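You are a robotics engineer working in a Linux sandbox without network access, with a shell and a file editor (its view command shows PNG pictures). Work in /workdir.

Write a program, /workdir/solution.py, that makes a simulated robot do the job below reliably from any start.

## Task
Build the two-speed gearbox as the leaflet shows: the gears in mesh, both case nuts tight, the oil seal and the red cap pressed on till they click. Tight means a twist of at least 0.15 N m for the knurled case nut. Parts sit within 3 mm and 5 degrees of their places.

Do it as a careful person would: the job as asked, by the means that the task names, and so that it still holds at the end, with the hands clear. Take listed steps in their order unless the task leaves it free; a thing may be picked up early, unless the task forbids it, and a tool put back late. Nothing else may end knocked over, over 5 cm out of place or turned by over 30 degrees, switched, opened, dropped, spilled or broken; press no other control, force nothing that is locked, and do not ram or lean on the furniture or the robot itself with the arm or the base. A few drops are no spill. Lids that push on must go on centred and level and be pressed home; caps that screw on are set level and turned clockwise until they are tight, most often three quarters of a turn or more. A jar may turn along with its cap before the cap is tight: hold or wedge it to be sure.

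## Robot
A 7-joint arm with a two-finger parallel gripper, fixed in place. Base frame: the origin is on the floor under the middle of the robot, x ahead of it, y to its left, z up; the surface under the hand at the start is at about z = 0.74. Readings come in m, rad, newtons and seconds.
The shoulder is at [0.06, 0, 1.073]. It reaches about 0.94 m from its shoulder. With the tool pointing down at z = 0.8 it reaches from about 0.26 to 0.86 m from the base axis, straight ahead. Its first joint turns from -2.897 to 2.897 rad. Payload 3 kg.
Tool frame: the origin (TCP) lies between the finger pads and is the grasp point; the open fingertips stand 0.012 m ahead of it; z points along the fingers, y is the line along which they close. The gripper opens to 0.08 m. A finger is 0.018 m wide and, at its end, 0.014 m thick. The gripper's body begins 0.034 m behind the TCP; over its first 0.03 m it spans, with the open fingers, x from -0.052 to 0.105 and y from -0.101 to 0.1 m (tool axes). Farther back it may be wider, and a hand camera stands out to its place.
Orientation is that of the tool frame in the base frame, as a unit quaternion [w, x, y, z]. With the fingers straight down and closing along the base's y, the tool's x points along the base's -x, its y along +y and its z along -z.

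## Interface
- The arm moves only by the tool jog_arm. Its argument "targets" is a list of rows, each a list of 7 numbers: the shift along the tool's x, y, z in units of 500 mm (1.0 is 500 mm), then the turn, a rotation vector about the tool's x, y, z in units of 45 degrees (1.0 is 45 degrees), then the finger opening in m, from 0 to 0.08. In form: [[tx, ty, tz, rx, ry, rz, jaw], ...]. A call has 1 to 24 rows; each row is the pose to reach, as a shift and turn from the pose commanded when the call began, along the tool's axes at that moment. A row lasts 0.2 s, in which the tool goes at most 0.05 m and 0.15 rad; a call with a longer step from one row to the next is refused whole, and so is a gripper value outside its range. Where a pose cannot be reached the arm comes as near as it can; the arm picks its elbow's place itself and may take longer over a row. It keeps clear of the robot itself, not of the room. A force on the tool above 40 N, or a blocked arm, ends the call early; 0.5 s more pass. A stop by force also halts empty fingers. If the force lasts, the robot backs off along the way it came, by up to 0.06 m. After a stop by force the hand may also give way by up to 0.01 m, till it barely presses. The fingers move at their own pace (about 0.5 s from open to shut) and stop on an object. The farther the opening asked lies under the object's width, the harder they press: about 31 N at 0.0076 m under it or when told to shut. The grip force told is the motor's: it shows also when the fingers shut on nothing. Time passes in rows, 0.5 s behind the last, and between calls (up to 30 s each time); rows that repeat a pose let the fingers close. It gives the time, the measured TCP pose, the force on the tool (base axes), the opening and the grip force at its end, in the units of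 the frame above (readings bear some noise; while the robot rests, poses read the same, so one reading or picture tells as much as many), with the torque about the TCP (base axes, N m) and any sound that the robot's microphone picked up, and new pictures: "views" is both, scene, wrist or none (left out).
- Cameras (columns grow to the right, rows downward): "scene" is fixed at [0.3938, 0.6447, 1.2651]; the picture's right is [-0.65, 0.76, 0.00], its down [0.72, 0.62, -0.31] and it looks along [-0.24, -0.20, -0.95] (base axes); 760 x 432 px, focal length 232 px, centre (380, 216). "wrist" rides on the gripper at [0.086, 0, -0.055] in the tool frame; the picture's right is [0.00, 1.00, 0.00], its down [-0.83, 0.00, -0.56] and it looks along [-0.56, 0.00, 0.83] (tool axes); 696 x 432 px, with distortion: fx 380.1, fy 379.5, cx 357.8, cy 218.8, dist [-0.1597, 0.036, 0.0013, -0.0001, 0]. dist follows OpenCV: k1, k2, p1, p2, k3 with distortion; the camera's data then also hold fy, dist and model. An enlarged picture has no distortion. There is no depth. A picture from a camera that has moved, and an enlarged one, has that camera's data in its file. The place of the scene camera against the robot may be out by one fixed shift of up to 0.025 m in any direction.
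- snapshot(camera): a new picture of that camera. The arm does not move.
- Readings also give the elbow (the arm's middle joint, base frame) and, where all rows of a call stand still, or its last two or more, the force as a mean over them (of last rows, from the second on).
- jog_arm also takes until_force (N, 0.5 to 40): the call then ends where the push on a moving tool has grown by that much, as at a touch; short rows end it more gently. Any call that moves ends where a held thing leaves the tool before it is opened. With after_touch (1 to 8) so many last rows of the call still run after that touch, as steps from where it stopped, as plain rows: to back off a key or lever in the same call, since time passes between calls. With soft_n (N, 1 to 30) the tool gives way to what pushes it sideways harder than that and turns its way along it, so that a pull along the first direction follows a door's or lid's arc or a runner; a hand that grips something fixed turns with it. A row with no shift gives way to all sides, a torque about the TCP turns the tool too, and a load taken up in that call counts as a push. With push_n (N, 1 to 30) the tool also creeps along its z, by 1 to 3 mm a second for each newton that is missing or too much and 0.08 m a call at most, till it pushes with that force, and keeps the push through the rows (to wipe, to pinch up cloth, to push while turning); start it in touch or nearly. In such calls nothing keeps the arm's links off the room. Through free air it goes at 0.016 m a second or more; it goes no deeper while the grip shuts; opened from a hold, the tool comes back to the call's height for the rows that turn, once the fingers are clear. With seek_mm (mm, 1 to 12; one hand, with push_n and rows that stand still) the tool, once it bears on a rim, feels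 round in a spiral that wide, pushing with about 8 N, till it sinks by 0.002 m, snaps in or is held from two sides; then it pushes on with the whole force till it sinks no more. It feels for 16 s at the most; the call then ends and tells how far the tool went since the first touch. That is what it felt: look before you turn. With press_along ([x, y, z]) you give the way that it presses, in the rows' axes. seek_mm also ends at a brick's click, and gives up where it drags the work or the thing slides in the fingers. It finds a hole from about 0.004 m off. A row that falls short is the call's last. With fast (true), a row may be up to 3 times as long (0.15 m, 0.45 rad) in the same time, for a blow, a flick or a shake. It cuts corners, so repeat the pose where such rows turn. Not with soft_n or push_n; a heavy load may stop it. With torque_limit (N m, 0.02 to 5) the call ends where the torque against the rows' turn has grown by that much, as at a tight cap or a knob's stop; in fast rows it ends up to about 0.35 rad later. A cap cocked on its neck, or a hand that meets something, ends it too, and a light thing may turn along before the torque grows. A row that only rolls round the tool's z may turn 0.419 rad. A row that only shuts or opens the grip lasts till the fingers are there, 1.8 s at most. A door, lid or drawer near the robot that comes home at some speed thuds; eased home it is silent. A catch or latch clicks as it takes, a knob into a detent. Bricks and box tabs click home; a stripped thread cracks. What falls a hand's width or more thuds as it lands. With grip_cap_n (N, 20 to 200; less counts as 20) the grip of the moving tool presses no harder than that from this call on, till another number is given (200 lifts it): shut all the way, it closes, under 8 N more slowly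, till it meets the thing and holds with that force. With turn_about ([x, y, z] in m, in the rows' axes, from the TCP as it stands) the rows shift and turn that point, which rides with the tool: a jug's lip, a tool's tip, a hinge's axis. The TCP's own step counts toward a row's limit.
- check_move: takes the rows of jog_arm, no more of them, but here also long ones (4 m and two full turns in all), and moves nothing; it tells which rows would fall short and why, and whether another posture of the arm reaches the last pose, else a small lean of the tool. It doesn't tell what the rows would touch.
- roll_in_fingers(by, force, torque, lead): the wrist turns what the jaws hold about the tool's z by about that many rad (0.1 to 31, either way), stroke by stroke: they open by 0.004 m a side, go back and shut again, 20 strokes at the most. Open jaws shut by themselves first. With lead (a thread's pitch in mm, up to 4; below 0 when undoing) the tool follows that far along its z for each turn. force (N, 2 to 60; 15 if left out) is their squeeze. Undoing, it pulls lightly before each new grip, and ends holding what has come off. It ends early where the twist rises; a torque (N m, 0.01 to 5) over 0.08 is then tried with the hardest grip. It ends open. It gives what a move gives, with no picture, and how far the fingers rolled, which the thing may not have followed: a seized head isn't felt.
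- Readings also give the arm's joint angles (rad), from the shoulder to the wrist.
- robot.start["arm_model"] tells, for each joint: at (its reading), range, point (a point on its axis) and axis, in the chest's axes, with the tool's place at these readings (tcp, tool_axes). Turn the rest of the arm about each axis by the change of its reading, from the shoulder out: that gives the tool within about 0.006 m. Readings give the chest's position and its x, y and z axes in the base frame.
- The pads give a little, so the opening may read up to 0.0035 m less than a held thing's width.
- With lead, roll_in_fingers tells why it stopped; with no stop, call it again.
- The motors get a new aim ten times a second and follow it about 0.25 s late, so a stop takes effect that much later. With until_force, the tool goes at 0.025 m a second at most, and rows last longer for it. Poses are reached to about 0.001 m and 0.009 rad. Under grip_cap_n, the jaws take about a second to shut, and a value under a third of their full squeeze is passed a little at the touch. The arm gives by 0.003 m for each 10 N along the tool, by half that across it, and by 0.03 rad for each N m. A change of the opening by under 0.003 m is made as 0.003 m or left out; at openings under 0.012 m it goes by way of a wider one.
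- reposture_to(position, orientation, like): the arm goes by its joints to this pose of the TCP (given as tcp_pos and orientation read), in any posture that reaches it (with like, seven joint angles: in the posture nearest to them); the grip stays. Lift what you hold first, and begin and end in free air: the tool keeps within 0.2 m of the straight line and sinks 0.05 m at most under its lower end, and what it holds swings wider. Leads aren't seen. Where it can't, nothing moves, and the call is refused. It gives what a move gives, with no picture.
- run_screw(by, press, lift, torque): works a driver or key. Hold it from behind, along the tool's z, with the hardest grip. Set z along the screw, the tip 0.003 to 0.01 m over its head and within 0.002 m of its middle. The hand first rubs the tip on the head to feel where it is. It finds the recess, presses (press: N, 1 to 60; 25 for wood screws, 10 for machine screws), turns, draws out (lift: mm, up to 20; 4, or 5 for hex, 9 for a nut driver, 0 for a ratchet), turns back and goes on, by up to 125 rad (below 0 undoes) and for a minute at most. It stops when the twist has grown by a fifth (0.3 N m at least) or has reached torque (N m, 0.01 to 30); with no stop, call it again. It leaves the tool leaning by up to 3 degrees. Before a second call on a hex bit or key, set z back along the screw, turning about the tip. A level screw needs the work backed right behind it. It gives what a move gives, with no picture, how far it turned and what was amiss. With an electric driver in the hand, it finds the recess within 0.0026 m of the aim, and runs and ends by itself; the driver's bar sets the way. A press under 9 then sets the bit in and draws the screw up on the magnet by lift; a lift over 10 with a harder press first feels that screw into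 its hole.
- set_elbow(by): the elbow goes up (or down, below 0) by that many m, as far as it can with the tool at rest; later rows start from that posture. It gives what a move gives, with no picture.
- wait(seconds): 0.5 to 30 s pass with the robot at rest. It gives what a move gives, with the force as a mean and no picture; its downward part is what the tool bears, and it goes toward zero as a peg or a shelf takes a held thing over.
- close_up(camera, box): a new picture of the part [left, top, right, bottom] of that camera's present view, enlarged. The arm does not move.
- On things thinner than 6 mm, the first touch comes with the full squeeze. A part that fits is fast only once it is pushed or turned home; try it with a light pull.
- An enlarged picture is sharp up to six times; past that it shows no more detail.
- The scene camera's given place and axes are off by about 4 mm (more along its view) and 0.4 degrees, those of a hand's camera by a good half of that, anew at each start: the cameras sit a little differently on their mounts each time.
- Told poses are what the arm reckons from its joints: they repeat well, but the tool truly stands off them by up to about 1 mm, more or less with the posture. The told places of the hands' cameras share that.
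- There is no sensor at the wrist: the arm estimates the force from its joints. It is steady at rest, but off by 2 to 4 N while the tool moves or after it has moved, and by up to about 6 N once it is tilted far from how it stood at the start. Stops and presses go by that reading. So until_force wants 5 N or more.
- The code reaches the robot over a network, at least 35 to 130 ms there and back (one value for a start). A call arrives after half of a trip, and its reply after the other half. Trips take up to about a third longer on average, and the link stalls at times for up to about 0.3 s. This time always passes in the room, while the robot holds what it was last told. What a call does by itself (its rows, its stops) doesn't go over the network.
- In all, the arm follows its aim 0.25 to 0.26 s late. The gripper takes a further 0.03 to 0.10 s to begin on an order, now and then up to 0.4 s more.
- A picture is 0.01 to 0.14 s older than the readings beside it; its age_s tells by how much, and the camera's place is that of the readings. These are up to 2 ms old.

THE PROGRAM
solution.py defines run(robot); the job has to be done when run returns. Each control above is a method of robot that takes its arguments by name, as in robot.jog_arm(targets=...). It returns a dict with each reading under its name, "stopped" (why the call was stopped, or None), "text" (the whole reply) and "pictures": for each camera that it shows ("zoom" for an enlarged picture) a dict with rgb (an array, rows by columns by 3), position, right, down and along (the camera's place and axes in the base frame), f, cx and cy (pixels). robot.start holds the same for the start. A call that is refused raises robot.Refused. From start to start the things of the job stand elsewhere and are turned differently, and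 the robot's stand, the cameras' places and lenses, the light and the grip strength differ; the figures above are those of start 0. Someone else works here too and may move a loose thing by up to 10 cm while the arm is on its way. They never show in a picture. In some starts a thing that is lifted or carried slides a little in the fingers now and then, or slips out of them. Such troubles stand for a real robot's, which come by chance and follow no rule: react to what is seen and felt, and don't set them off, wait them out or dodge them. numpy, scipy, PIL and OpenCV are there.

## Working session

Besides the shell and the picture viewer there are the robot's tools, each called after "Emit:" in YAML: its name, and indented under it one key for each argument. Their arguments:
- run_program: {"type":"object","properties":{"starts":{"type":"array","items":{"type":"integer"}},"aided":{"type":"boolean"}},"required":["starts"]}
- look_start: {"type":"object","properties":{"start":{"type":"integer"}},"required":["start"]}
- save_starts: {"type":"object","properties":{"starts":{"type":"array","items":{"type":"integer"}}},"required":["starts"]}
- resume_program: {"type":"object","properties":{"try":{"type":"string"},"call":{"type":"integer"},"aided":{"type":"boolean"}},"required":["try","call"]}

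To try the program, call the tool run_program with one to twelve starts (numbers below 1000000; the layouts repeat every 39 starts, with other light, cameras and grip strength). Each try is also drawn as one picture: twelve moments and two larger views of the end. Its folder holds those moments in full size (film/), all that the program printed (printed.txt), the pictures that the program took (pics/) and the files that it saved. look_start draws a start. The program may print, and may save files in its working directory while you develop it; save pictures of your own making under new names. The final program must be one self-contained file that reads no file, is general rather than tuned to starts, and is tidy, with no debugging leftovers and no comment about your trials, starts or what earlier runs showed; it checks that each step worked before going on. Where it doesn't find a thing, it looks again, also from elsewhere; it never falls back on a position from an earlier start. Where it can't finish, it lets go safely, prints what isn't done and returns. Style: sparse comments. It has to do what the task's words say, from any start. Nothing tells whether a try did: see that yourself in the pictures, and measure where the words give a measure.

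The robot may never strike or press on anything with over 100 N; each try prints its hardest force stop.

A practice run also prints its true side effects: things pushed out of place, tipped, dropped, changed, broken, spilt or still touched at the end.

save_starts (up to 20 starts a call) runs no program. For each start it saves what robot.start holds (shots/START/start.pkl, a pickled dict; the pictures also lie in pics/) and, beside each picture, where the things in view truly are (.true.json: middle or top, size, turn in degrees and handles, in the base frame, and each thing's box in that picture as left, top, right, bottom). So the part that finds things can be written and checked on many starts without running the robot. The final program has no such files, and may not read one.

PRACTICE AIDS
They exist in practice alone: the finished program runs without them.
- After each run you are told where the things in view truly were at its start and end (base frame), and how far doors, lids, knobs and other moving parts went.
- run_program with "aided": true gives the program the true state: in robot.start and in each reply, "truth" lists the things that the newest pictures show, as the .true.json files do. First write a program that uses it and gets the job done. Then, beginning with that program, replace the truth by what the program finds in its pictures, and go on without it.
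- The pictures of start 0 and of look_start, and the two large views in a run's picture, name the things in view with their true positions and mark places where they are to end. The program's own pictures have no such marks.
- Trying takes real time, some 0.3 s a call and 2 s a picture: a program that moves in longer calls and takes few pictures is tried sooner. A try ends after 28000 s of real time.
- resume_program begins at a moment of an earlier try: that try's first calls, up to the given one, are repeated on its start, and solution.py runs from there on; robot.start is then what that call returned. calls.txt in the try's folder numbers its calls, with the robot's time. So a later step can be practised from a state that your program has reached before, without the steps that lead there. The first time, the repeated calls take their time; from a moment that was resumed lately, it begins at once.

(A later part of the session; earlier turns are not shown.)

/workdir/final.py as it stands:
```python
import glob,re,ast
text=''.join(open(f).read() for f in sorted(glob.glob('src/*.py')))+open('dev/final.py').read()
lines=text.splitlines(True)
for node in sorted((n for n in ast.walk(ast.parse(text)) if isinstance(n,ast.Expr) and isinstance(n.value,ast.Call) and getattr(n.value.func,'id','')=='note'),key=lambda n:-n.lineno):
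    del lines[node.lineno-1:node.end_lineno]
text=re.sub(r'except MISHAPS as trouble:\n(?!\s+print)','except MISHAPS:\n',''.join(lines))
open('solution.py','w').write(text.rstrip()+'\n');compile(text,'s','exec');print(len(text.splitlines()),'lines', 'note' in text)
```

```bash
cd /workdir; cat src/h_job.py
```

```text
# ---------------------------------------------------------------- handling things

HOVER, STEEPEST = 72.0, 0.88
OVER_ALL = TABLE + 130


class Bench:
    """What the robot knows of the bench, and how it looks at, fetches and puts down the parts there."""

    def __init__(self, robot):
        self.robot, self.arm = robot, Arm(robot)
        self.frame = self.leaflet = self.case = self.held = self.grip = None
        self.boards, self.loose, self.fitted, self.disproved, self.unreached = [], [], [], [], []
        self.wanted = [name for name, kind in KINDS.items() for _ in range(kind.count)]
        self.last_seen, self.chance, self.daring = {}, np.random.default_rng(0), 0.0

    def gearbox(self):
        return [self.case] + [Thing(part.name, self.case.pose @ part.pose) for part in self.fitted] if self.case else []

    def things(self, but=None):
        return [thing for thing in self.boards + [self.leaflet] + self.gearbox() + self.loose if thing and thing is not but]

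    def carried(self, tool=None):
        return Thing(self.held.name, (self.arm.tool if tool is None else tool) @ self.held.pose)

    def missing(self):
        """The wanted parts whose whereabouts are unknown."""
        names = list(self.wanted)
        for part in self.loose + [self.held] * bool(self.held):
            names.remove(part.name)
        return names

    def forget(self, place, radius):
        for part in [part for part in self.loose if norm((part.middle - place)[:2]) <= radius]:
            self.loose.remove(part)
            self.last_seen[part.name] = part.middle

    # ---- moving

    def move(self, *poses, **options):
        if not self.arm.follow(list(poses), **options):
            self.unreached += [] if self.arm.dropped else [poses[-1]]
            raise Trouble(self.arm.reply["stopped"] or "a pose is out of reach")

    def aloft(self, T):
        """A tool pose, raised if need be so that the hand and its load pass over what may stand there."""
        points = np.vstack([apply(T, hand_boxes(80)[2]), wrist_hull(T)] + ([self.carried(T).skin] if self.held else []))
        tops = [BOARD + 10 + SHAPES[name].height for name in self.missing()] + [part.skin[:, 2].max() for part in self.loose]
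        away = np.linalg.norm(points[:, :2] - self.case.pose[:2, 3], axis=1) if self.case else np.zeros(len(points))
        level = np.interp(away, (85, 150), (OVER_ALL, 14 + max(tops + [BOARD + 25])))
        return shifted(T, max(0.0, (level - points[:, 2]).max()) * UP)

    def travel(self, goal, opening=None):
        """To a pose in free air, with the arm untwisted first: it is less exact and less free when twisted."""
        if self.arm.twisted and norm(goal[:3, 3] - self.arm.aim[:3, 3]) > 30:
            self.fly(self.aloft(upright_arm(self.arm.aim)), opening)
            self.arm.untwist()
        self.fly(goal, opening)

    def fly(self, goal, opening):
        """Over everything on the way."""
        start = self.arm.aim
        close = norm(goal[:2, 3] - start[:2, 3]) < 20 and norm(rotvec(inv(start) @ goal)) < 0.3
        if opening is not None and opening != self.arm.jaw:
            if self.aloft(start)[2, 3] > start[2, 3] + 1:
                self.move(self.aloft(start), rest=0)
            start, self.arm.jaw = self.arm.aim, opening
        if close:
            return self.move(goal, step=30)
        step = 34.0 if self.held else 46.0
        way, inner = [], min(390.0, *(norm((T[:3, 3] - SHOULDER)[:2]) for T in (start, goal)))
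        for T in sweep(start, goal, step - 4):
            T = self.aloft(shifted(T, max(0.0, inner - norm((T[:3, 3] - SHOULDER)[:2])) * direction(azimuth(T[:3, 3]))))
            T = shifted(T, Room.way_off(T, 25) * bool(way))
            while self.leaflet and way and clearance(T, 80, [self.leaflet]) < 0:
                T = shifted(T, 10 * self.leaflet.pose[:3, 2])
            way.append(T)
        self.move(*way, goal, step=step)

    def viewpoint(self, point, distance, slant, yaw=None):
        """A reachable, clear pose that looks at a point, about as asked."""
        options, roll = [], wrist_roll(self.arm.aim)
        for turn, lean in itertools.product(np.arange(24) * PI / 12, np.arange(0, 1.2, 0.1)):
            T = aimed_at(point, distance, turn, lean)
            if reachable(T, 695):
                effort = 0.2 * abs(wrist_roll(T) - roll) if yaw is None else abs(wrap(turn - yaw))
                options.append((3 * abs(lean - slant) + effort + self.doubt(T), T))
        for _, T in sorted(options, key=lambda option: option[0]):
            if clearance(T, 80, self.things(), 12) >= 12:
                return T
        raise Trouble("there is no place to look from")

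    def doubt(self, T):
        """A cost for poses like those that the arm has failed to get to."""
        return sum(3.0 for U in self.unreached if norm(T[:3, 3] - U[:3, 3]) < 100 and norm(rotvec(inv(T) @ U)) < 0.35)

    # ---- looking

    def picture(self, point=None, half=0.0):
        """An enlarged wrist picture that shows half millimetres to each side of a point; the whole view without one."""
        box = [0, 0, 696, 432]
        if point is not None:
            x, y, z = apply(inv(self.arm.tool @ CAMERA @ View.mount), point)
            centre = np.array([x, y]) / z
            centre = (358, 219) + 380 * centre * (1 - 0.16 * min(centre @ centre, 1) + 0.036 * min(centre @ centre, 1) ** 2)
            size = np.array([696, 432]) * np.clip(2 * 380 * half / z / 432, 1 / 6, 1)
            corner = np.clip(centre - size / 2, 0, (696, 432) - size)
            box = [int(v) for v in np.r_[corner, corner + size]]
        return View(self.robot.close_up(camera="wrist", box=box)["pictures"]["zoom"], self.arm.tool, self.arm.width)

    def look_round(self):
        """Finds the boards, the leaflet and the case, and learns where the camera sits on the hand."""
        green, places = plan_view([View(self.robot.start["pictures"]["scene"])], lambda view: view.tint("table"), TABLE)
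        toward = azimuth(np.median(places[green > 0.6], 0) if (green > 0.6).any() else self.arm.tool[:3, 3])
        toward += 0.2 * self.daring * self.chance.uniform(-1, 1)
        views, bench = [], None
        for turns in ((0.35, -0.35), (0.0,), (-0.8, 0.8)):
            for turn in turns:
                self.travel(hand(SHOULDER + 450 * direction(toward + turn) + 127 * UP, toward + turn + PI, 0.22))
                views.append(self.picture())
            if bench := read_bench(views):
                break
        else:
            raise Trouble("the bench is not to be seen")
        self.frame, self.boards, self.leaflet, near = bench
        self.travel(self.viewpoint(near + 30 * UP, 330, 0.1, azimuth(near) + PI))
        self.case = Thing("case", find_case(self.picture(near + 30 * UP, 125), near))
        views, middle = [], self.case.middle
        for turn, slant, distance in ((-1.3, 0.7, 220), (0, 0.2, 250), (1.4, 0.75, 290), (3, 0.5, 230)):
            self.travel(self.viewpoint(middle, distance, slant, azimuth(middle) + PI + turn))
            views.append(self.picture(middle, 80))
        self.case.pose = calibrate(self.case.shape, self.case.pose, views)
        score = support(self.case.shape, self.case.pose, views)
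        note("calibrated", score, View.mount)
        if score < 0.4:
            self.case, View.mount = None, np.eye(4)
            raise Trouble("the case is not to be seen")
        views = self.survey(self.tiles(-60))
        for board in self.boards:
            board.pose = fit(SHAPES["board"], board.pose, views, (5, 3, 1.5), (3, 3, 0.3, 0.002, 0.002, 0.01))
        self.spot(views)

    def survey(self, places, slant=0.0):
        """Pictures from above of the places."""
        views = []
        for place in places:
            self.travel(self.viewpoint(place, 390, slant), 80)
            views.append(self.picture(place, 122))
        return views

    def tiles(self, margin):
        corners = np.vstack([apply(inv(self.frame) @ board.pose, board.shape.points) for board in self.boards])
        low, high = corners.min(0)[:2] - margin, corners.max(0)[:2] + margin
        columns, rows = (np.linspace(a, b, 2 + int((b - a) / 225)) for a, b in zip(low, high))
        return [apply(self.frame, (x, y, 5)) for k, x in enumerate(columns) for y in rows[::1 - 2 * (k % 2)]]

    def spot(self, views):
        """Adds the missing parts that the pictures seem to show on the bench to the loose ones, and returns them."""
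        found = take_stock(views, self.missing(), self.boards, [self.leaflet, self.case] + self.loose, self.disproved)
        note("spot", len(views), len(found), [(t.name, int(np.degrees(tilt(t.pose)))) for t in found if tilt(t.pose) > .05 or len(found) < 6], "missing", len(self.missing()) - len(found))
        self.loose += found
        return found

    def spot_on_gearbox(self, name):
        views, middle, side = [], self.case.middle, self.chance.uniform(-PI, PI)
        for turn, slant in ((0, 0.25), (PI, 0.25), (PI / 2, 0.6), (-PI / 2, 0.6)):
            self.travel(self.viewpoint(middle, 330, slant, side + turn), 80)
            views.append(self.picture(middle, 100))
        score, part = rummage(name, views, self.gearbox())
        note("rummage", name, score, views, part)
        self.loose += [part] * (score > LIKELY)
        return [part] * (score > LIKELY)

    def sightings(self, name):
        """Looks for a part ever more widely; yields what may be it."""
        rounds = [(places[k:k + 6], slant) for margin, slant in ((-60, 0.2), (40, 0.35), (130, 0.1))
                  for places in [self.tiles(margin)] for k in range(0, len(places), 6)]
        gearbox_after = [2, len(rounds)]
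        if name in self.last_seen:
            near = np.r_[self.last_seen[name][:2], BOARD]
            rounds = [([near], 0.0), ([near + 110 * direction(k * PI / 2) for k in range(4)], 0.0)] + rounds
            gearbox_after = [1] * (norm((near - self.case.middle)[:2]) < 170) + [4, len(rounds)]
        for number, (places, slant) in enumerate(rounds, 1):
            views = self.survey(places, slant)
            for _ in range(3):
                found = [part for part in self.spot(views) if part.name == name]
                yield from found
                if not found:
                    break
            if number in gearbox_after:
                yield from self.spot_on_gearbox(name)

    def find(self, name):
        """A loose part of that name; any that is missing is looked for."""
        before = dict(self.last_seen)
        for part in self.sightings(name) if name in self.missing() else ():
            self.travel(self.viewpoint(part.middle, 190, 0.3), 80)
            if not self.inspect(part):
                self.last_seen.update(before)
            elif name not in self.missing():
                break
        known = [part for part in self.loose if part.name == name]
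        if not known:
            raise Trouble(f"the {name} is not to be found")
        return min(known, key=lambda part: tilt(part.pose) - 9 * covers(self.case, part.middle, 0) + (0.1 + self.daring) * self.chance.random())

    def inspect(self, part):
        """Measures a loose part from close by; a part that isn't there is forgotten."""
        view = self.picture(part.middle, part.shape.extent + 16)
        if covers(self.case, part.middle, 0):
            best = Thing(part.name, fit(part.shape, part.pose, [view], (2, 1.5, 1, 0.7), (1.5, 1.5, 1, 0.05, 0.05, 0.1), blockers=self.gearbox()))
            score = presence(best, [view], self.gearbox()) - 0.1
        else:
            score, best = recognise(part, view, self.boards, look_alikes(part.name, self.wanted))
        note("inspect", best.name, score, view, best)
        if score > LIKELY and best.name == part.name:
            part.pose = with_bore(best, view).pose
            return True
        self.disproved.append(part)
        self.forget(part.middle, 0)
        if best.name != part.name:
            for mistaken in [thing for thing in self.loose if thing.name == best.name]:
                self.forget(mistaken.middle, 0)
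            self.loose.append(best)
        return False

    def holding(self):
        return not self.arm.dropped and abs(self.arm.width - self.grip.width + 1) < 4.5

    def inspect_held(self):
        """Measures how the part sits in the fingers."""
        name, shape = self.held.name, self.held.shape
        if not self.holding():
            raise Trouble(f"the {name} is not in the fingers")
        part = self.carried()
        view = self.picture(part.middle if shape.radius < 50 else None, shape.extent + 6)
        score, part = in_fingers(self.held, view)
        note("held", name, score, view, part, inv(self.held.pose) @ inv(view.tool) @ part.pose)
        if score < 0.45:
            raise Trouble(f"the {name} sits badly in the fingers")
        self.held.pose = inv(view.tool) @ (end_for_end(part) if wrong_end(part, view) > 0 else with_bore(part, view).pose)

    # ---- taking and leaving

    def best_grip(self, part, grips, worth):
        """The best of the grips that is clear and of use; worth gives a grip's further cost and purpose, or None."""
        things, options = self.things(but=part), []
        roll, under = wrist_roll(self.arm.aim), apply(inv(self.arm.aim), part.middle)
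        hovering = norm(under[:2]) < 15 + 1.2 * part.shape.radius * (part.shape.radius > 50) and under[2] < HOVER + 40
        for grip in grips:
            tool = part.pose @ grip.local
            grip.cost += 0.12 * abs(wrist_roll(tool) - roll) + self.doubt(tool)
            grip.cost += 1.5 * (norm(rotvec(inv(tool) @ self.arm.aim)) > 0.28) if hovering else self.daring * self.chance.random()
        for grip in sorted(grips, key=lambda grip: grip.cost):
            if options and grip.cost > min(option[0] for option in options):
                break
            if (grip := with_opening(grip, part, things, self.boards)) and (use := worth(grip)):
                options.append((grip.cost + use[0], grip, use[1]))
        return min(options, key=lambda option: option[0])[1:] if options else None

    def straight_grip(self, part, worth):
        """The best grip along a part's axis."""
        heights = (KINDS[part.name].tip + TIP,)
        return self.best_grip(part, list(grips_on(part, self.boards, (0,), heights)), worth) if tilt(part.pose) < 0.8 else None

    def hover(self, part, grip):
        tool = part.pose @ grip.local
        back = HOVER - max(0.0, apply(inv(tool), part.middle)[2]) + (25 if part.shape.radius > 50 else 0)
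        for T in (tool @ pose((0, 0, -back)), shifted(tool, back * UP)):
            if reachable(T, 712) and clearance(T, 80, self.things()) > 4:
                return T
        return self.aloft(tool)

    def approach(self, goal, force, step=4.0):
        """The last stretch to a pose, with the arm's slack taken out; it ends early at a touch."""
        way, lag = unit(goal[:3, 3] - self.arm.aim[:3, 3]), self.arm.lag
        return self.arm.follow([shifted(goal, lag - way * (lag @ way))], step, until_force=force, pressing=True)

    def clasp(self, part, grip):
        """Goes down round a part and shuts the fingers on it."""
        tool, self.arm.jaw = part.pose @ grip.local, grip.opening
        self.move(tool @ pose((0, 0, -min(40.0, 14 + part.shape.height))), step=20)
        grounded = headroom(tool, grip.opening, self.boards) < 0.5
        if self.approach(shifted(tool, 3 * grounded * UP), 10) and grounded:
            self.approach(shifted(tool, -3 * UP), 6, 0.8)
        self.forget(part.middle, 0)
        if norm(self.arm.tool[:3, 3] - tool[:3, 3]) > 3.2:
            self.unreached.append(tool)
            self.forget(part.middle, 110)
            raise Trouble(f"the fingers met something over the {part.name}")
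        self.arm.grip(0)
        self.held, self.grip = Thing(part.name, inv(self.arm.tool) @ part.pose), grip
        note("gripped", part.name, self.arm.width, grip.width, self.arm.reply["gripper_force"])
        if not self.holding():
            self.let_go(grip.opening)
            raise Trouble(f"the fingers missed the {part.name}")

    def let_go(self, opening):
        """Opens the fingers and draws them straight up."""
        self.arm.grip(opening)
        self.last_seen[self.held.name], self.held = self.carried().middle, None
        self.move(*(shifted(self.arm.aim, up * UP) for up in (4, 9, 15, 30, 49)), rest=0)

    def clear_spots(self, part):
        """Level places with room for a part and the fingers, best first."""
        cells = apply(self.frame, [(x, y, 0) for x in range(-420, 421, 20) for y in range(-260, 141, 20)])
        reach = np.linalg.norm((cells - SHOULDER)[:, :2], axis=1)
        others = np.vstack([thing.skin[::3] for thing in self.things(but=part) if thing.name != "leaflet"])
        others = others[others[:, 2] > BOARD + 1]
        room = np.min([np.linalg.norm(cells[:, None, :2] - some[:, :2], axis=2).min(1) for some in np.array_split(others, 20)], 0)
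        rim = np.max([150 - np.abs(apply(inv(board.pose), cells)[:, :2]).max(1) for board in self.boards], 0)
        size = part.shape.radius
        cost = (np.maximum(0, size + 55 - room) / 10 + np.abs(reach - 520) / 120 + np.maximum(0, size + 35 - rim) / 15
                + np.linalg.norm(cells - part.middle, axis=1) / 400 + self.daring * self.chance.random(len(cells)))
        good = np.flatnonzero((rim > 0.6 * size + 10) & (room > size + 8) & (reach > 370))
        spots = []
        for spot in cells[good[np.argsort(cost[good])]] * (1, 1, 0) + BOARD * UP:
            spots += [spot] * all(norm(spot - other) > 50 for other in spots)
        return spots[:10]

    def can_stand_up(self, part, things):
        """Whether the hand can lean far over a lying part from the side of its top, as it must to stand it up."""
        tool = hand(part.middle, heading(-part.pose[:3, 2]), STEEPEST)
        tool = shifted(tool, -headroom(tool, 40, self.boards) * UP)
        sideways = abs(part.pose[:3, 2] @ direction(azimuth(part.middle))) < 0.4
        return sideways and wrist_roll(tool) < ROLL_RANGE[1] - 0.2 and reachable(tool, 690) and clearance(tool, 40, things) > 5

    def way_down(self, part, local, opening, spots, lean):
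        """Where the tool sets a held part down with its axis leaning so far, after the cost; None if nowhere."""
        things, stances, most = self.things(but=part), [], min(4.0, 60 / part.shape.height)
        if local[2, 2] > 0 and not KINDS[part.name].sided:
            local = pose(2 * part.shape.middle, FLIP) @ local
        for side in (1, -1)[:1 + (0 < lean < PI)]:
            tool = pose(rotation=between((FLIP @ inv(local))[:3, 2], rot([0, side * lean, 0]) @ UP)) @ FLIP
            points = apply(tool @ inv(local), part.shape.points)
            tool = shifted(tool, -np.r_[points[:, :2].mean(0), points[:, 2].min()])
            if tool[2, 2] < -0.55 and apply(tool, hand_boxes(round(opening))[2])[:, 2].min() > TABLE - BOARD - most:
                stances += [spin(yaw) @ tool for yaw in np.arange(16) * PI / 8]
        for number, spot in enumerate(spots):
            options = []
            for tool in (shifted(stance, spot) for stance in stances):
                fall = max(0.0, 1 - headroom(tool, opening, self.boards))
                if fall < most and reachable(tool, 690):
                    cost = tilt(tool @ FLIP) + 0.6 * abs(tool[:3, 2] @ direction(azimuth(spot))) + 0.5 * fall + self.doubt(tool)
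                    options.append((cost + 0.1 * (number + abs(wrist_roll(tool) - np.mean(ROLL_RANGE))), tool, shifted(tool, fall * UP)))
            for cost, resting, tool in sorted(options, key=lambda option: option[0]):
                if abs(lean - PI / 2) > 0.5 or self.can_stand_up(Thing(part.name, resting @ inv(local)), things):
                    if clearance(tool, opening, things) > 3:
                        return cost, tool
        return None

    def restage(self, part):
        """A grip that lets a part be set down in the open, more upright if it can be, with the spots and the lean for that."""
        kind, spots, known = KINDS[part.name], self.clear_spots(part), {}
        (low, high), slant = kind.span, tilt(part.pose)
        spare = min(0.4, np.arctan2(2 * part.shape.pieces[0].size.max() - 2, part.shape.height) / 2) * (part.shape.radius < 50)
        if slant > 2.1:
            leans = [(PI / 2, 0), (PI / 2 + 0.2, 1), (PI, 10)]
        else:
            leans = [(0.0, 0), (spare / 2, 1), (spare, 2)] + [(PI / 2, 10)] * (slant > 0.8)
        heights = np.linspace(low + 1, high - 1, 6) if slant > 0.8 else TIP + np.linspace(min(kind.tip, low + 1.5), max(kind.tip, high - 4), 3)
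        if 0.8 < slant < 2.1:
            part.pose = part.pose @ spin(np.arctan2(part.pose[2, 1], part.pose[2, 0]))
        grips = list(grips_on(part, self.boards, np.radians(np.arange(-180, 180, 5)), heights))

        def worth(grip):
            key = tuple(np.round(np.r_[inv(grip.local)[::2, 2] * 30, inv(grip.local)[::2, 3]]))
            if key not in known and clearance(part.pose @ grip.local, grip.width + 3, [part]) > 0:
                ways = ((lean, cost, self.way_down(part, grip.local, grip.opening, spots[:10 if cost > 5 else 4], lean)) for lean, cost in leans)
                known[key] = next(((way[0] + cost, (spots, lean)) for lean, cost, way in ways if way), None)
            return known.get(key)

        for grip in grips:
            grip.cost += 1.5 * angle_between((part.pose @ grip.local)[:3, 2], -UP)
        return self.best_grip(part, grips, worth)

    def askew(self, part):
        """Like restage, for a lying part that the fingers can only take at an angle; it swings into line as they shut."""
        lying, middle, things = Thing(part.name, part.pose), part.middle, self.things(but=part)
        for skew in (0.25, -0.25, 0.5, -0.5) if 0.8 < tilt(part.pose) < 2.1 else ():
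            part.pose = pose(middle, spin(skew)) @ shifted(lying.pose, -middle)
            if plan := self.restage(part):
                tool, plan[0].opening = part.pose @ plan[0].local, plan[0].width + 12 + 30 * abs(skew)
                if clearance(tool, plan[0].opening, things + [lying]) > 0.5:
                    return plan
        part.pose = lying.pose
        return None

    def set_down(self, spots, lean):
        """Puts the held part on a clear spot."""
        part, opening = self.carried(), min(80.0, self.grip.width + 9)
        for looked in (False, True):
            way = self.way_down(part, inv(self.held.pose), opening, spots, lean)
            if way is None:
                raise Trouble(f"there is no way to set the {part.name} down")
            self.travel(shifted(way[1], 40 * UP))
            if not looked:
                spots = sorted(spots, key=lambda spot: norm(spot - self.carried().middle))
                self.inspect_held()
        self.move(shifted(way[1], 7 * UP), step=15)
        self.approach(shifted(way[1], -0.3 * UP), 6, 1.5)
        part = self.carried()
        note("set down", part.name, np.degrees(tilt(part.pose)), np.degrees(tilt(self.arm.tool @ FLIP)))
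        self.let_go(opening)
        self.loose.append(Thing(part.name, top_up(part)))

    def put_aside(self):
        """Lowers whatever the fingers hold onto a clear spot, by feel."""
        part = self.carried()
        spot = self.clear_spots(part)[0]
        tool = hand(spot + (TIP + 2) * UP, azimuth(spot) + PI + 0.8)
        tool = shifted(tool, (spot - self.carried(tool).middle) * (1, 1, 0))
        self.travel(shifted(tool, min(90.0, 2 * part.shape.extent + 10) * UP))
        self.approach(tool, 6, 2.0)
        self.let_go(min(80.0, self.arm.width + 15))

    def freedom(self, part, things):
        """How many ways the hand has to come down on a part."""
        tools = [hand(part.middle, yaw) for yaw in (heading(part.pose[:3, 2]) + np.arange(2) * PI if abs(part.pose[2, 2]) < 0.7 else np.arange(4) * PI / 2)]
        opening = min(80.0, KINDS[part.name].grips[0][2] + 10)
        tools = [shifted(T, (1 - headroom(T, opening, self.boards)) * UP) for T in tools]
        return sum(reachable(T) and clearance(T, opening, things) > 3 for T in tools)

    def nudge(self, part):
        """Pushes a part that offers no grip toward open ground, with the shut fingers."""
        skin, things, options = part.skin[::4], self.things(but=part), []
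        around = np.vstack([thing.skin for thing in things])
        around = around[(around[:, 2] > skin[:, 2].min() + 3) & (around[:, 2] < skin[:, 2].max() + 5)]
        around = KDTree(np.vstack([around, part.middle + 500])[:, :2])
        for angle, stroke in itertools.product(np.arange(16) * PI / 8, (25.0, 45.0)):
            way = direction(angle)
            room = [around.query((skin + share * stroke * way)[:, :2])[0].min() for share in (0, 0.2, 0.5, 1)]
            if min(room[1:]) < min(room[0], 3) - 0.5 or Room.inset(part.middle + 2 * stroke * way) < min(70, Room.inset(part.middle)):
                continue
            gain = min(room[-1], 35) / 10 + 2 * min(2, self.freedom(Thing(part.name, shifted(part.pose, stroke * way)), things)) - stroke / 40
            for yaw, lean in itertools.product(angle + np.arange(4) * PI / 2, (0, 0.3, 0.6)):
                tool = pose(part.middle, rot(lean * direction(azimuth(part.middle) - PI / 2)) @ hand((0, 0, 0), yaw)[:3, :3])
                tips = apply(tool, [(x, y, TIP) for x in (-9, 9) for y in (-14.5, 14.5)])
                tool = shifted(tool, (part.middle - tips.mean(0)) - way * (np.ptp(tips @ way) / 2 + 2 - ((skin - part.middle) @ way).min()))
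                path = [shifted(tool, share * (stroke + 2) * way) for share in (0, 0.5, 1)]
                lift = 1.2 - min(headroom(T, 0, self.boards) for T in path)
                path = [shifted(T, max(lift, -3) * UP) for T in path]
                touching = skin[:, 2].max() - apply(path[0], hand_boxes(0)[2])[:, 2].min()
                if touching > 2.5 and all(reachable(T) for T in path):
                    cost = lean - gain + abs(norm((path[-1][:3, 3] - SHOULDER)[:2]) - 520) / 60 + self.doubt(path[0])
                    options.append((cost + self.daring * self.chance.random(), path))
        for _, path in sorted(options, key=lambda option: option[0]):
            if clearance(path[0], 0, [part]) > 0.5 and min(clearance(T, 0, things) for T in path) > 1:
                note("nudge", part.name, np.round(path[-1][:3, 3] - path[0][:3, 3]))
                self.travel(shifted(path[0], 40 * UP), 0)
                if self.approach(path[0], 8):
                    self.arm.follow(path[1:], 3, until_force=12)
                else:
                    self.unreached.append(path[0])
                self.forget(part.middle, 0)
                self.last_seen[part.name] = part.middle + self.arm.aim[:3, 3] - path[0][:3, 3]
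                return self.move(blend(self.arm.aim, path[0], 0.1), shifted(self.arm.aim, 45 * UP), step=10)
        raise Trouble(f"there is no grip on the {part.name}")

    def fetch(self, name, worth):
        """Takes a part along its axis with a grip that worth accepts, after setting it upright or in the open if need be."""
        part, seen = None, False
        for _ in range(14):
            if part not in self.loose:
                part, seen = self.find(name), False
            plan = self.straight_grip(part, worth)
            grip, staging = (plan[0], None) if plan else self.restage(part) or self.askew(part) or (None, None)
            if grip is None and seen:
                self.nudge(part)
                continue
            hover = self.hover(part, grip) if grip else self.viewpoint(part.middle, 190, 0.4)
            if not seen or norm(hover[:3, 3] - self.arm.aim[:3, 3]) > 8 or norm(rotvec(inv(hover) @ self.arm.aim)) > 0.3:
                self.travel(hover, 80)
                seen = self.inspect(part)
                continue
            self.clasp(part, grip)
            self.move(shifted(self.arm.aim, 16 * UP), step=5, rest=0)
            if plan:
                return
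            self.set_down(*staging)
            part, seen = self.loose[-1], False
        raise Trouble(f"the {name} could not be taken")

    def free_hand(self):
        """Lifts the hand clear after a trouble; what is caught on the gearbox is let go rather than pulled at."""
        self.arm.follow([self.arm.tool])
        if not self.held and self.arm.width > self.arm.jaw + 3:
            self.arm.grip(min(80.0, self.arm.width + 6))
        if self.held:
            low = self.aloft(self.arm.aim)[2, 3] > self.arm.aim[2, 3] + 25
            lost = self.arm.dropped or self.arm.width < 3 or (low and not self.holding())
            if lost or (low and not self.arm.follow([shifted(self.arm.aim, 25 * UP)], 2.5, until_force=12, pressing=True)):
                self.arm.follow([self.arm.tool])
                self.let_go(min(80.0, max(self.arm.width, self.grip.width * (self.arm.width > 3)) + 5))
        self.arm.follow([self.aloft(self.arm.aim)], 10)
```

```bash
cd /workdir; cat src/i_build.py; cat dev/final.py; cat dev/dry.py; cat dev/lib.py
```

```text
# ---------------------------------------------------------------- building

@dataclass
class Seat:
    """A part's place in the case frame."""
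    name: str
    at: tuple
    z: float                # its foot when home
    entry: float            # its foot where it first comes to something
    drop: float = 0.0       # how far over its rest it may be let go
    keyed: str = ""         # the shaft whose flats it must match
    mate: str = ""          # the gear that it must mesh with
    sway: float = 0.0       # how far it is turned to and fro on its way in
    tight: bool = False
    proud: float = 0.0      # how far over home it rests till it is screwed or pressed down
    press: float = None     # the opening at which the fingertips press it on


STROKE, LEAD, TWIST = 1.5, 0.27, 0.2     # a nut's turn and descent in one stroke, and the N m that it must stand
SEATS = [
    *[Seat("bearing", at, 30, 35, 1, sway=0.25, tight=True) for at in (MAIN, LAY)],
    Seat("lay shaft", LAY, 31, 40, sway=0.12, tight=True), Seat("main shaft", MAIN, 31, 40, sway=0.12, tight=True),
    Seat("large gear", MAIN, 42, 113, 27, sway=0.04), Seat("pinion", LAY, 42, 88, 7, "lay shaft", "large gear", 0.02),
    Seat("spacer", LAY, 51, 88, 17, sway=0.06), Seat("selector ring", MAIN, 51, 113, 18, "main shaft", sway=0.02),
    Seat("small brass gear", LAY, 63, 88, 5, "lay shaft", sway=0.02),
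    Seat("large brass gear", MAIN, 63, 113, 5, mate="small brass gear", sway=0.02),
    Seat("washer", MAIN, 72, 113, 6),
    *[Seat("dowel", at, 34, 44, 3, sway=0.2, tight=True) for at in DOWEL_HOLES],
    Seat("gasket", (0, 0), 44, 113, 19.5), Seat("cover", (0, 0), 45.5, 113),
    *[Seat("nut", at, 81.5, 95, proud=7.5) for at in STUDS],
    Seat("seal", MAIN, 87.5, 113, 6, sway=0.06, proud=1.2, press=14.5),
    Seat("sprocket", MAIN, 97.2, 113, 2, "main shaft", sway=0.02),
    Seat("cap", MAIN, 104.8, 113, 6, sway=0.06, proud=1.2, press=0),
]


class Builder(Bench):
    """Fits the parts into the case."""

    def placed(self, name):
        return next(part for part in self.fitted if part.name == name)

    # ---- planning

    def turns(self, seat):
        """The turns about its axis, in the case frame, at which a part may enter its seat and go home."""
        if seat.name in ("gasket", "cover"):
            return [(0.0, 0.0)]
        period = KINDS[seat.name].period
        if seat.mate:
            mate, side = self.placed(seat.mate), PI * (seat.at == LAY)
            meshing = side + period / 2 - wrap(heading(mate.pose[:3, 0]) - side - PI, KINDS[mate.name].period) * period / KINDS[mate.name].period
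        if seat.keyed:
            entries = heading(self.placed(seat.keyed).pose[:3, 0]) + np.arange(6) * PI / 3
            return [(turn, turn + wrap(meshing - turn, period) if seat.mate else turn) for turn in entries]
        return [(turn, turn) for turn in (meshing + np.arange(round(2 * PI / period)) * period if seat.mate else np.arange(24) * PI / 12)]

    def tool_at(self, seat, z, turn, local=None):
        part = self.case.pose @ pose((*seat.at, z), spin(turn))
        return part @ (inv(self.held.pose) if local is None else local)

    def way_in(self, seat, local, width, turns, known):
        """The best way to bring a part held so into its seat: its cost, then its two turns and the height to let go at."""
        options, things, rest = [], self.gearbox() + [self.leaflet] + self.loose, seat.z + seat.proud
        most = seat.drop + 4 * bool(self.held)
        for first, last in turns:
            tools = [self.tool_at(seat, rest, turn, local) for turn in (first, last, last - seat.sway, last + seat.sway)]
            if not all(reachable(shifted(T, up * UP)) for T in tools for up in (0, 80)) or np.ptp([wrist_roll(T) for T in tools]) > 2:
                continue
            key = tuple(np.round(np.r_[tools[1][:3, 3] * 0.5, tools[1][:3, 0] * 14]))
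            if key not in known:
                drops = np.linspace(0, most, 1 + int(np.ceil(most / 1.5)))
                states = [(tools[1], width + 5), (tools[2], width - 1.5), (tools[3], width - 1.5)]
                gaps = ((drop, min(clearance(shifted(T, drop * UP), opening, things, 3.0) for T, opening in states)) for drop in drops)
                known[key] = next(((drop, gap) for drop, gap in gaps if gap > min(0.9, 0.2 + drop)), None)
            if known[key]:
                drop, gap = known[key]
                roll = wrist_roll(tools[1])
                cost = 0.2 * drop + 0.6 * (3 - gap) + 4 * abs(last - first) + 2 * max(0, 0.3 - min(roll - ROLL_RANGE[0], ROLL_RANGE[1] - roll))
                options.append((cost + 0.1 * abs(roll - wrist_roll(self.arm.aim)) + self.doubt(tools[0]), (first, last, rest + drop)))
        return min(options, key=lambda option: option[0], default=None)

    # ---- looking

    def inspect_case(self, radius=20.0, expected=()):
        """Measures the case anew from where the hand is; tells whether it shows."""
        shape, old = self.case.shape, pose((*self.case.pose[:2, 3], TABLE), spin(heading(self.case.pose[:3, 0])))
        view = self.picture(apply(old, (0, 0, 40)), 55 + radius)
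        load = [self.carried(view.tool)] if self.held else []

        def fitted(T):
            blockers = [Thing(part.name, T @ part.pose) for part in [*self.fitted, *expected]] + load
            T = fit(shape, T, [view], (3, 2, 1.2, 0.8, 0.6), (3, 3, 0.4, 0.001, 0.001, 0.03), blockers=blockers)
            return support(shape, T, [view], blockers), T

        found = [fitted(old)]
        if found[0][0] < 0.5:
            turns = [old @ spin(turn) for turn in np.arange(-radius, radius + 1, 10) / 200]
            found += [fitted(T) for T in search(view, shape, ("grey", "blue"), turns, radius)[:3]]
        score, T = max(found, key=lambda pair: pair[0])
        note("case", "", score, view, Thing(self.case.name, T), inv(old) @ T)
        if score > 0.38:
            self.case.pose = T
        return score > 0.38

    def look_at(self, part, yaw):
        """Goes to look at a part's place on the case, which is searched for from farther off if it has moved."""
        for _ in range(3):
            self.travel(self.viewpoint(apply(self.case.pose, part.middle), 190, 0.6, yaw), 80)
            if self.inspect_case(20.0, [part]):
                return
            yaw = self.chance.uniform(-PI, PI)
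            self.travel(self.viewpoint(self.case.middle, 380, 0.1, yaw))
            self.inspect_case(120.0, [part])
        raise Trouble("the case is not to be seen")

    def inspect_fitted(self, part, rises=(0,)):
        """Measures a part on the gearbox that may stand higher by one of the rises: its likeness and its pose there."""
        kind, home = KINDS[part.name], self.case.pose @ part.pose
        view = self.picture(apply(home, part.shape.middle + np.mean(rises) * UP), part.shape.extent + 4 + np.ptp(rises) / 2)
        blockers = [thing for thing, own in zip(self.gearbox(), [None] + self.fitted) if own is not part]
        blockers += [self.carried(view.tool)] if self.held else []
        turns = np.arange(kind.phases + 2) * kind.period / (kind.phases + 2) if 0 < kind.period < 2 else (0,)
        guesses = [home @ pose(rise * UP, spin(turn)) for rise in rises for turn in turns]
        guesses = sorted(guesses, key=lambda T: -support(part.shape, T, [view], blockers))[:4] + guesses[:1]
        found = [fit(part.shape, T, [view], (1.5, 1, 0.7, 0.5), (0.4, 0.4, 0.7, 0.02, 0.02, 0.1), blockers=blockers) for T in guesses]
        score, T = max(((presence(Thing(part.name, T), [view], blockers), T) for T in found), key=lambda pair: pair[0])
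        note("fitted", part.name, score, view, Thing(part.name, T), inv(self.case.pose) @ T)
        return score, inv(self.case.pose) @ T

    def on_seat(self, seat, turn):
        """The part, in the case frame, if it sits in or over its seat; turn is how it was let go there, if it was."""
        if self.held or seat.name not in self.missing() or norm((self.last_seen.get(seat.name, np.zeros(3)) - self.case.middle)[:2]) > 130:
            return None
        home = Thing(seat.name, pose((*seat.at, seat.z), spin(turn or 0.0)))
        outward = heading(self.case.pose[:3, :3] @ home.middle)
        for yaw, reach in ((None, seat.drop + seat.proud + 6), (outward, seat.entry - seat.z + 2), (outward + 2, seat.entry - seat.z + 2)):
            self.look_at(home, yaw)
            score, T = self.inspect_fitted(home, np.arange(0, reach, 2.0))
            if score > (0.52 if turn is None else 0.42):
                return Thing(seat.name, T)
        return None

    # ---- putting in

    def line_up(self, seat):
        """Holds the part over its seat and measures both; returns the way in."""
        over = max([seat.entry + 6] + [thing.skin[:, 2].max() - TABLE - 30 for thing in self.gearbox()])
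        for looked in (False, True):
            way = self.way_in(seat, inv(self.held.pose), self.grip.width, self.turns(seat), {})
            if way is None:
                raise Trouble(f"the {seat.name} sits badly in the fingers")
            self.travel(self.tool_at(seat, over, way[1][0]))
            if not looked:
                self.inspect_held()
                if not self.inspect_case():
                    self.travel(shifted(self.arm.aim, 150 * UP))
                    self.inspect_case(120.0)
                    raise Trouble("the case is not where it was")
                for part in (self.placed(name) for name in (seat.keyed, seat.mate) if name):
                    score, T = self.inspect_fitted(part)
                    part.pose = pose(part.pose[:3, 3], spin(heading(T[:3, 0]))) if score > LIKELY else part.pose
        return way[1]

    def foot(self):
        return apply(inv(self.case.pose), self.carried().pose[:3, 3])[2]

    def work_down(self, seat, z, turn, aside, sway, rows, force):
        """Lowers the held part toward z, turning it to and fro so that it finds its way; rows more are spent there."""
        heights = np.r_[np.arange(self.foot() - 1.5, z, -1.5), np.full(rows, z)]
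        turns = turn + sway * np.sin(np.arange(len(heights))[::-1] * min(PI / 2, 0.13 / max(sway, 0.01)))
        poses = [shifted(self.tool_at(seat, *row), aside) for row in zip(heights, turns)]
        self.arm.follow(poses, until_force=force, pressing=True)
        note("lower", seat.name, z, self.foot(), np.round(aside, 1), self.arm.reply["ft_force"], self.arm.width)
        if not self.holding():
            raise Trouble(f"the {seat.name} has left the fingers")

    def lower(self, seat, z, turn, enough):
        """Works the held part down toward z till its foot is low enough; where it meets a rim, it feels round for the way in."""
        slack, wide = self.arm.lag * (1, 1, 0), max(seat.sway, 0.1 * bool(seat.keyed or seat.mate))
        offsets = [np.zeros(3)] * 2 + [r * direction(k * PI / 2 + r) for r in (0.8, 1.6) for k in range(4)]
        tries, lowest = [slack + offset for offset in offsets], None
        for number in range(24):
            if not tries:
                break
            aside = tries.pop(0)
            if number > 1:
                self.move(shifted(self.arm.tool, 2.5 * UP), shifted(self.tool_at(seat, self.foot() + 2.5, turn), aside), step=3)
            self.work_down(seat, z - 0.3, turn, aside, *((wide, 12) if number else (seat.sway, 1)), 10)
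            if self.foot() < enough:
                return aside
            if lowest is None or self.foot() < lowest - 4:
                tries, lowest = [aside + offset for offset in offsets[1 + bool(number):]], self.foot()
        raise Trouble(f"the {seat.name} does not go in")

    def insert(self, seat, first, last, low):
        """Lowers the held part into its seat and lets it go; returns its turn there."""
        if last != first and self.foot() > 66:
            self.lower(seat, 66, first, 67.5)
            self.move(self.tool_at(seat, 66, last))
        if seat.tight:
            aside = self.lower(seat, seat.entry - 3.5, last, seat.entry - 1.2) if self.foot() > seat.entry - 1.2 else np.zeros(3)
            for _ in range(2):
                self.work_down(seat, low - 3, last, aside, seat.sway, 14, 20)
                if self.foot() < low + 0.8:
                    break
        else:
            self.lower(seat, low, last, low + (2.2 if seat.proud else 1.3))
        self.let_go(self.grip.width + 5)
        return last

    def install(self, seat):
        if not self.held:
            known, turns = {}, self.turns(seat)
            self.fetch(seat.name, lambda grip: self.way_in(seat, grip.local, grip.width, turns, known))
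        way = self.line_up(seat)
        self.move(self.tool_at(seat, seat.entry + 3, way[0]), step=10)
        return self.insert(seat, *way)

    # ---- making fast

    def reseat(self, seat, part):
        """Takes hold of a part that stands too high and works it down."""
        known, turns = {}, [min(self.turns(seat), key=lambda pair: abs(wrap(pair[0] - heading(part.pose[:3, 0]))))]
        part = Thing(part.name, self.case.pose @ part.pose)
        plan = self.straight_grip(part, lambda grip: self.way_in(seat, grip.local, grip.width, turns, known))
        if plan is None:
            raise Trouble(f"there is no grip on the {seat.name}")
        self.travel(self.hover(part, plan[0]))
        self.clasp(part, plan[0])
        return self.insert(seat, *plan[1])

    def press(self, seat, part, step):
        """Presses a part home with the fingertips till it clicks; longer steps press harder before the arm stops."""
        tips = apply(self.case.pose, (*seat.at, part.pose[2, 3] + part.shape.height))
        touch = hand(tips + TIP * UP, lean_and_yaw(self.arm.aim)[1])
        self.travel(shifted(touch, 25 * UP), seat.press)
        self.approach(shifted(touch, 2 * UP), 8)
        for depth in np.arange(2 * step, part.pose[2, 3] - seat.z + 14 + 4 * step, 2 * step):
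            if self.arm.clicked or not self.arm.follow([shifted(touch, -depth * UP)], step, pressing=True):
                break
            note("press", seat.name, depth, self.arm.tool[2, 3] - touch[2, 3], self.arm.reply["ft_force"])
        self.move(shifted(touch, 25 * UP), step=8, rest=0)

    def stroke(self, start, push=0.0, **options):
        """Grips a nut anew at start and turns it clockwise; returns how far the hand turned."""
        back = norm(rotvec(inv(start) @ self.arm.aim))
        self.arm.send([self.arm.aim @ spin(-back * k / 4) for k in range(5)] + [start] * 2, pressing=True, jaws=[27] * 6 + [0])
        if abs(self.arm.width - 21) > 3:
            raise Trouble("the fingers missed the nut")
        self.arm.send([shifted(start, -push * UP) @ spin(STROKE * k / 4) for k in range(5)], pressing=True, **options)
        return norm(rotvec(inv(start) @ self.arm.tool))

    def screw_down(self, seat, part):
        """Turns a nut down as hard as the fingers can; tells whether it then stands TWIST stroke after stroke."""
        middle, rise = apply(self.case.pose, (*seat.at, seat.z + 7 + TIP)), part.pose[2, 3] - seat.z
        sides = [hand(middle, heading(self.case.pose[:3, 0]) + side) for side in (0, PI)]
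        start = min(sides, key=lambda T: abs(wrist_roll(T) - np.mean(ROLL_RANGE))) @ spin(-STROKE / 2)
        self.travel(shifted(start, 32 * UP), 28)
        if not self.approach(start, 10):
            raise Trouble("the fingers met something over the nut")
        start, self.arm.jaw, stops = self.arm.aim, 0, []
        for count in range(max(3, int(rise / LEAD))):
            self.stroke(start, 2.0 * (count < 2 and rise > 4))
        while rise < 1.2 and len(stops) < 12 and sum(stops[-5:]) < 4:
            stops.append(self.stroke(start, torque_limit=TWIST) < 0.7)
        note("strokes", rise, [int(stop) for stop in stops])
        self.arm.grip(28)
        self.move(shifted(self.arm.aim, 32 * UP), step=10, rest=0)
        return sum(stops[-5:]) >= 4

    def fit_in(self, seat):
        """Brings a part into its seat and makes it fast, looking after each step."""
        turn, efforts, troubles, tight = None, 0, 0, False
        self.arm.clicked, self.daring, self.unreached = False, 0.0, []
        while troubles < 16 and efforts < 9:
            try:
                part = self.on_seat(seat, turn)
                if part is None:
                    troubles, turn = troubles + (turn is not None), None
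                    turn = self.install(seat)
                    continue
                rise, efforts = part.pose[2, 3] - seat.z, efforts + 1
                if seat.name == "nut" and (rise > 1.2 or not tight):
                    tight = self.screw_down(seat, part)
                elif seat.press is not None and (rise > 2.2 or not self.arm.clicked):
                    self.press(seat, part, 1.0 + efforts)
                elif rise > (1.3 if seat.tight and efforts < 3 else 2.4):
                    turn = self.reseat(seat, part)
                else:
                    return self.record(seat, part)
            except MISHAPS as trouble:
                note("TROUBLE", trouble)
                troubles += 1
                self.daring = min(0.3 * (troubles - 1), 2.0)
                self.recover(keep=troubles % 2)
        raise Trouble(f"the {seat.name} is not fitted")

    def record(self, seat, part):
        self.wanted.remove(seat.name)
        self.last_seen.pop(seat.name)
        self.fitted.append(Thing(seat.name, pose((*seat.at, seat.z), spin(heading(part.pose[:3, 0])))))
        if seat.name == "cover":
            self.case, self.fitted = Thing("closed case", self.case.pose), [self.placed("main shaft")]

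    def recover(self, keep):
        """Lifts the hand clear after a trouble and puts down what it holds, unless that is to be kept and well held."""
        for way in ("upright", "by feel", "by feel"):
            try:
                self.free_hand()
                if self.held and not (keep and self.holding()):
                    if way == "upright":
                        self.set_down(self.clear_spots(self.carried()), 0.0)
                    else:
                        self.put_aside()
                return
            except MISHAPS as trouble:
                note("TROUBLE in recover", trouble)
                keep = False

    def find_bench(self):
        for attempt in range(5):
            try:
                return self.look_round()
            except MISHAPS as trouble:
                note("TROUBLE in look", trouble)
                self.daring = attempt + 1.0
                self.recover(keep=False)
        raise Trouble("the bench is not to be made out")

    def withdraw(self):
        self.recover(keep=False)
        with contextlib.suppress(*MISHAPS):
            self.travel(self.aloft(upright_arm(self.arm.aim)), 80)


def run(robot):
    job, todo = Builder(robot), list(SEATS)
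    try:
        job.find_bench()
        while todo:
            job.fit_in(todo[0])
            todo.pop(0)
        print("The gearbox is built.")
    except MISHAPS as trouble:
        print(f"Stopped: {trouble}. Not fitted: {', '.join(seat.name for seat in todo)}.")
    job.withdraw()
# dry.py RUN STATE: job object from a saved state
exec(open('/workdir/dev/lib.py').read())
def note(*a): print(*[x for x in a if not isinstance(x,(View,Thing))])
class R: start=pickle.load(open('/workdir/shots/0/start.pkl','rb'))
def job_of(run,k):
    d=pickle.load(open(f'/workdir/runs/{run}/state{k:02d}.pkl','rb'));job=Builder(R)
    Room.table,Room.half=d.get('room',(d['frame']@pose((5,85,0)),np.array([590,340.])));job.frame=d['frame'];job.leaflet=Thing(*d['leaflet']);job.case=Thing(*d['case']);job.wanted=d['wanted']
    job.boards,job.loose,job.fitted=([Thing(*t) for t in d[k]] for k in('boards','loose','fitted'))
    job.arm.aim,job.arm.jaw,View.mount,View.cast=d['aim'],d['jaw'],d['mount'],d['cast']
    return job
import sys,pickle,glob,json,time; sys.path.insert(0,'/workdir/dev')
from show import mont
for _f in sorted(glob.glob('/workdir/src/*.py')): exec(compile(open(_f).read(),_f,'exec'))
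np.set_printoptions(precision=2,suppress=True,linewidth=170)
def draw(v,items,k=1,crop=None,most=1500):
    im=cv2.resize(v.rgb,None,fx=k,fy=k,interpolation=cv2.INTER_CUBIC).copy()
    for sh,T in items:
        p,_=sh.edges(apply(inv(T),v.eye),most);p=apply(T,p);p=p[v.shows(p)]
        for u in np.round((v.project(p)+.5)*k-.5).astype(int): im[u[1],u[0]]=(255,0,255)
    if crop is not None:
        c=(v.project(crop[0])+.5)*k;r=crop[1]*v.scale(crop[0])*k
        im=cv2.resize(cv2.getRectSubPix(im,(int(2*r),int(2*r)),tuple(map(float,c))),(crop[2],crop[2]),interpolation=cv2.INTER_AREA)
    return im
def truth(s):
    T=[]
    for c in('scene','wrist'):
        for t in json.load(open(f'/workdir/shots/{s%39}/pics/000_{c}.true.json'))['things']:
            if not any(u['name']==t['name'] and u['centre']==t['centre'] for u in T): T.append(t)
    return T
def note(*a): pass
def getlog(run):
    L=pickle.load(open(f'/workdir/runs/{run}/log.pkl','rb'))
    for e in L:
        v=View.__new__(View);v.__dict__.update(e['view']);v.rgb=v.rgb if v.rgb.ndim==3 else cv2.imdecode(v.rgb,1);e['v']=v
    return L
def use(e):
    View.mount,View.cast=e['mount'],e['cast'];e['v'].forget();return e['v']
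def runpic(p):
    from PIL import Image
    j=json.load(open(p+'.json'));j['rgb']=np.array(Image.open(p+'.png').convert('RGB'));return j
```

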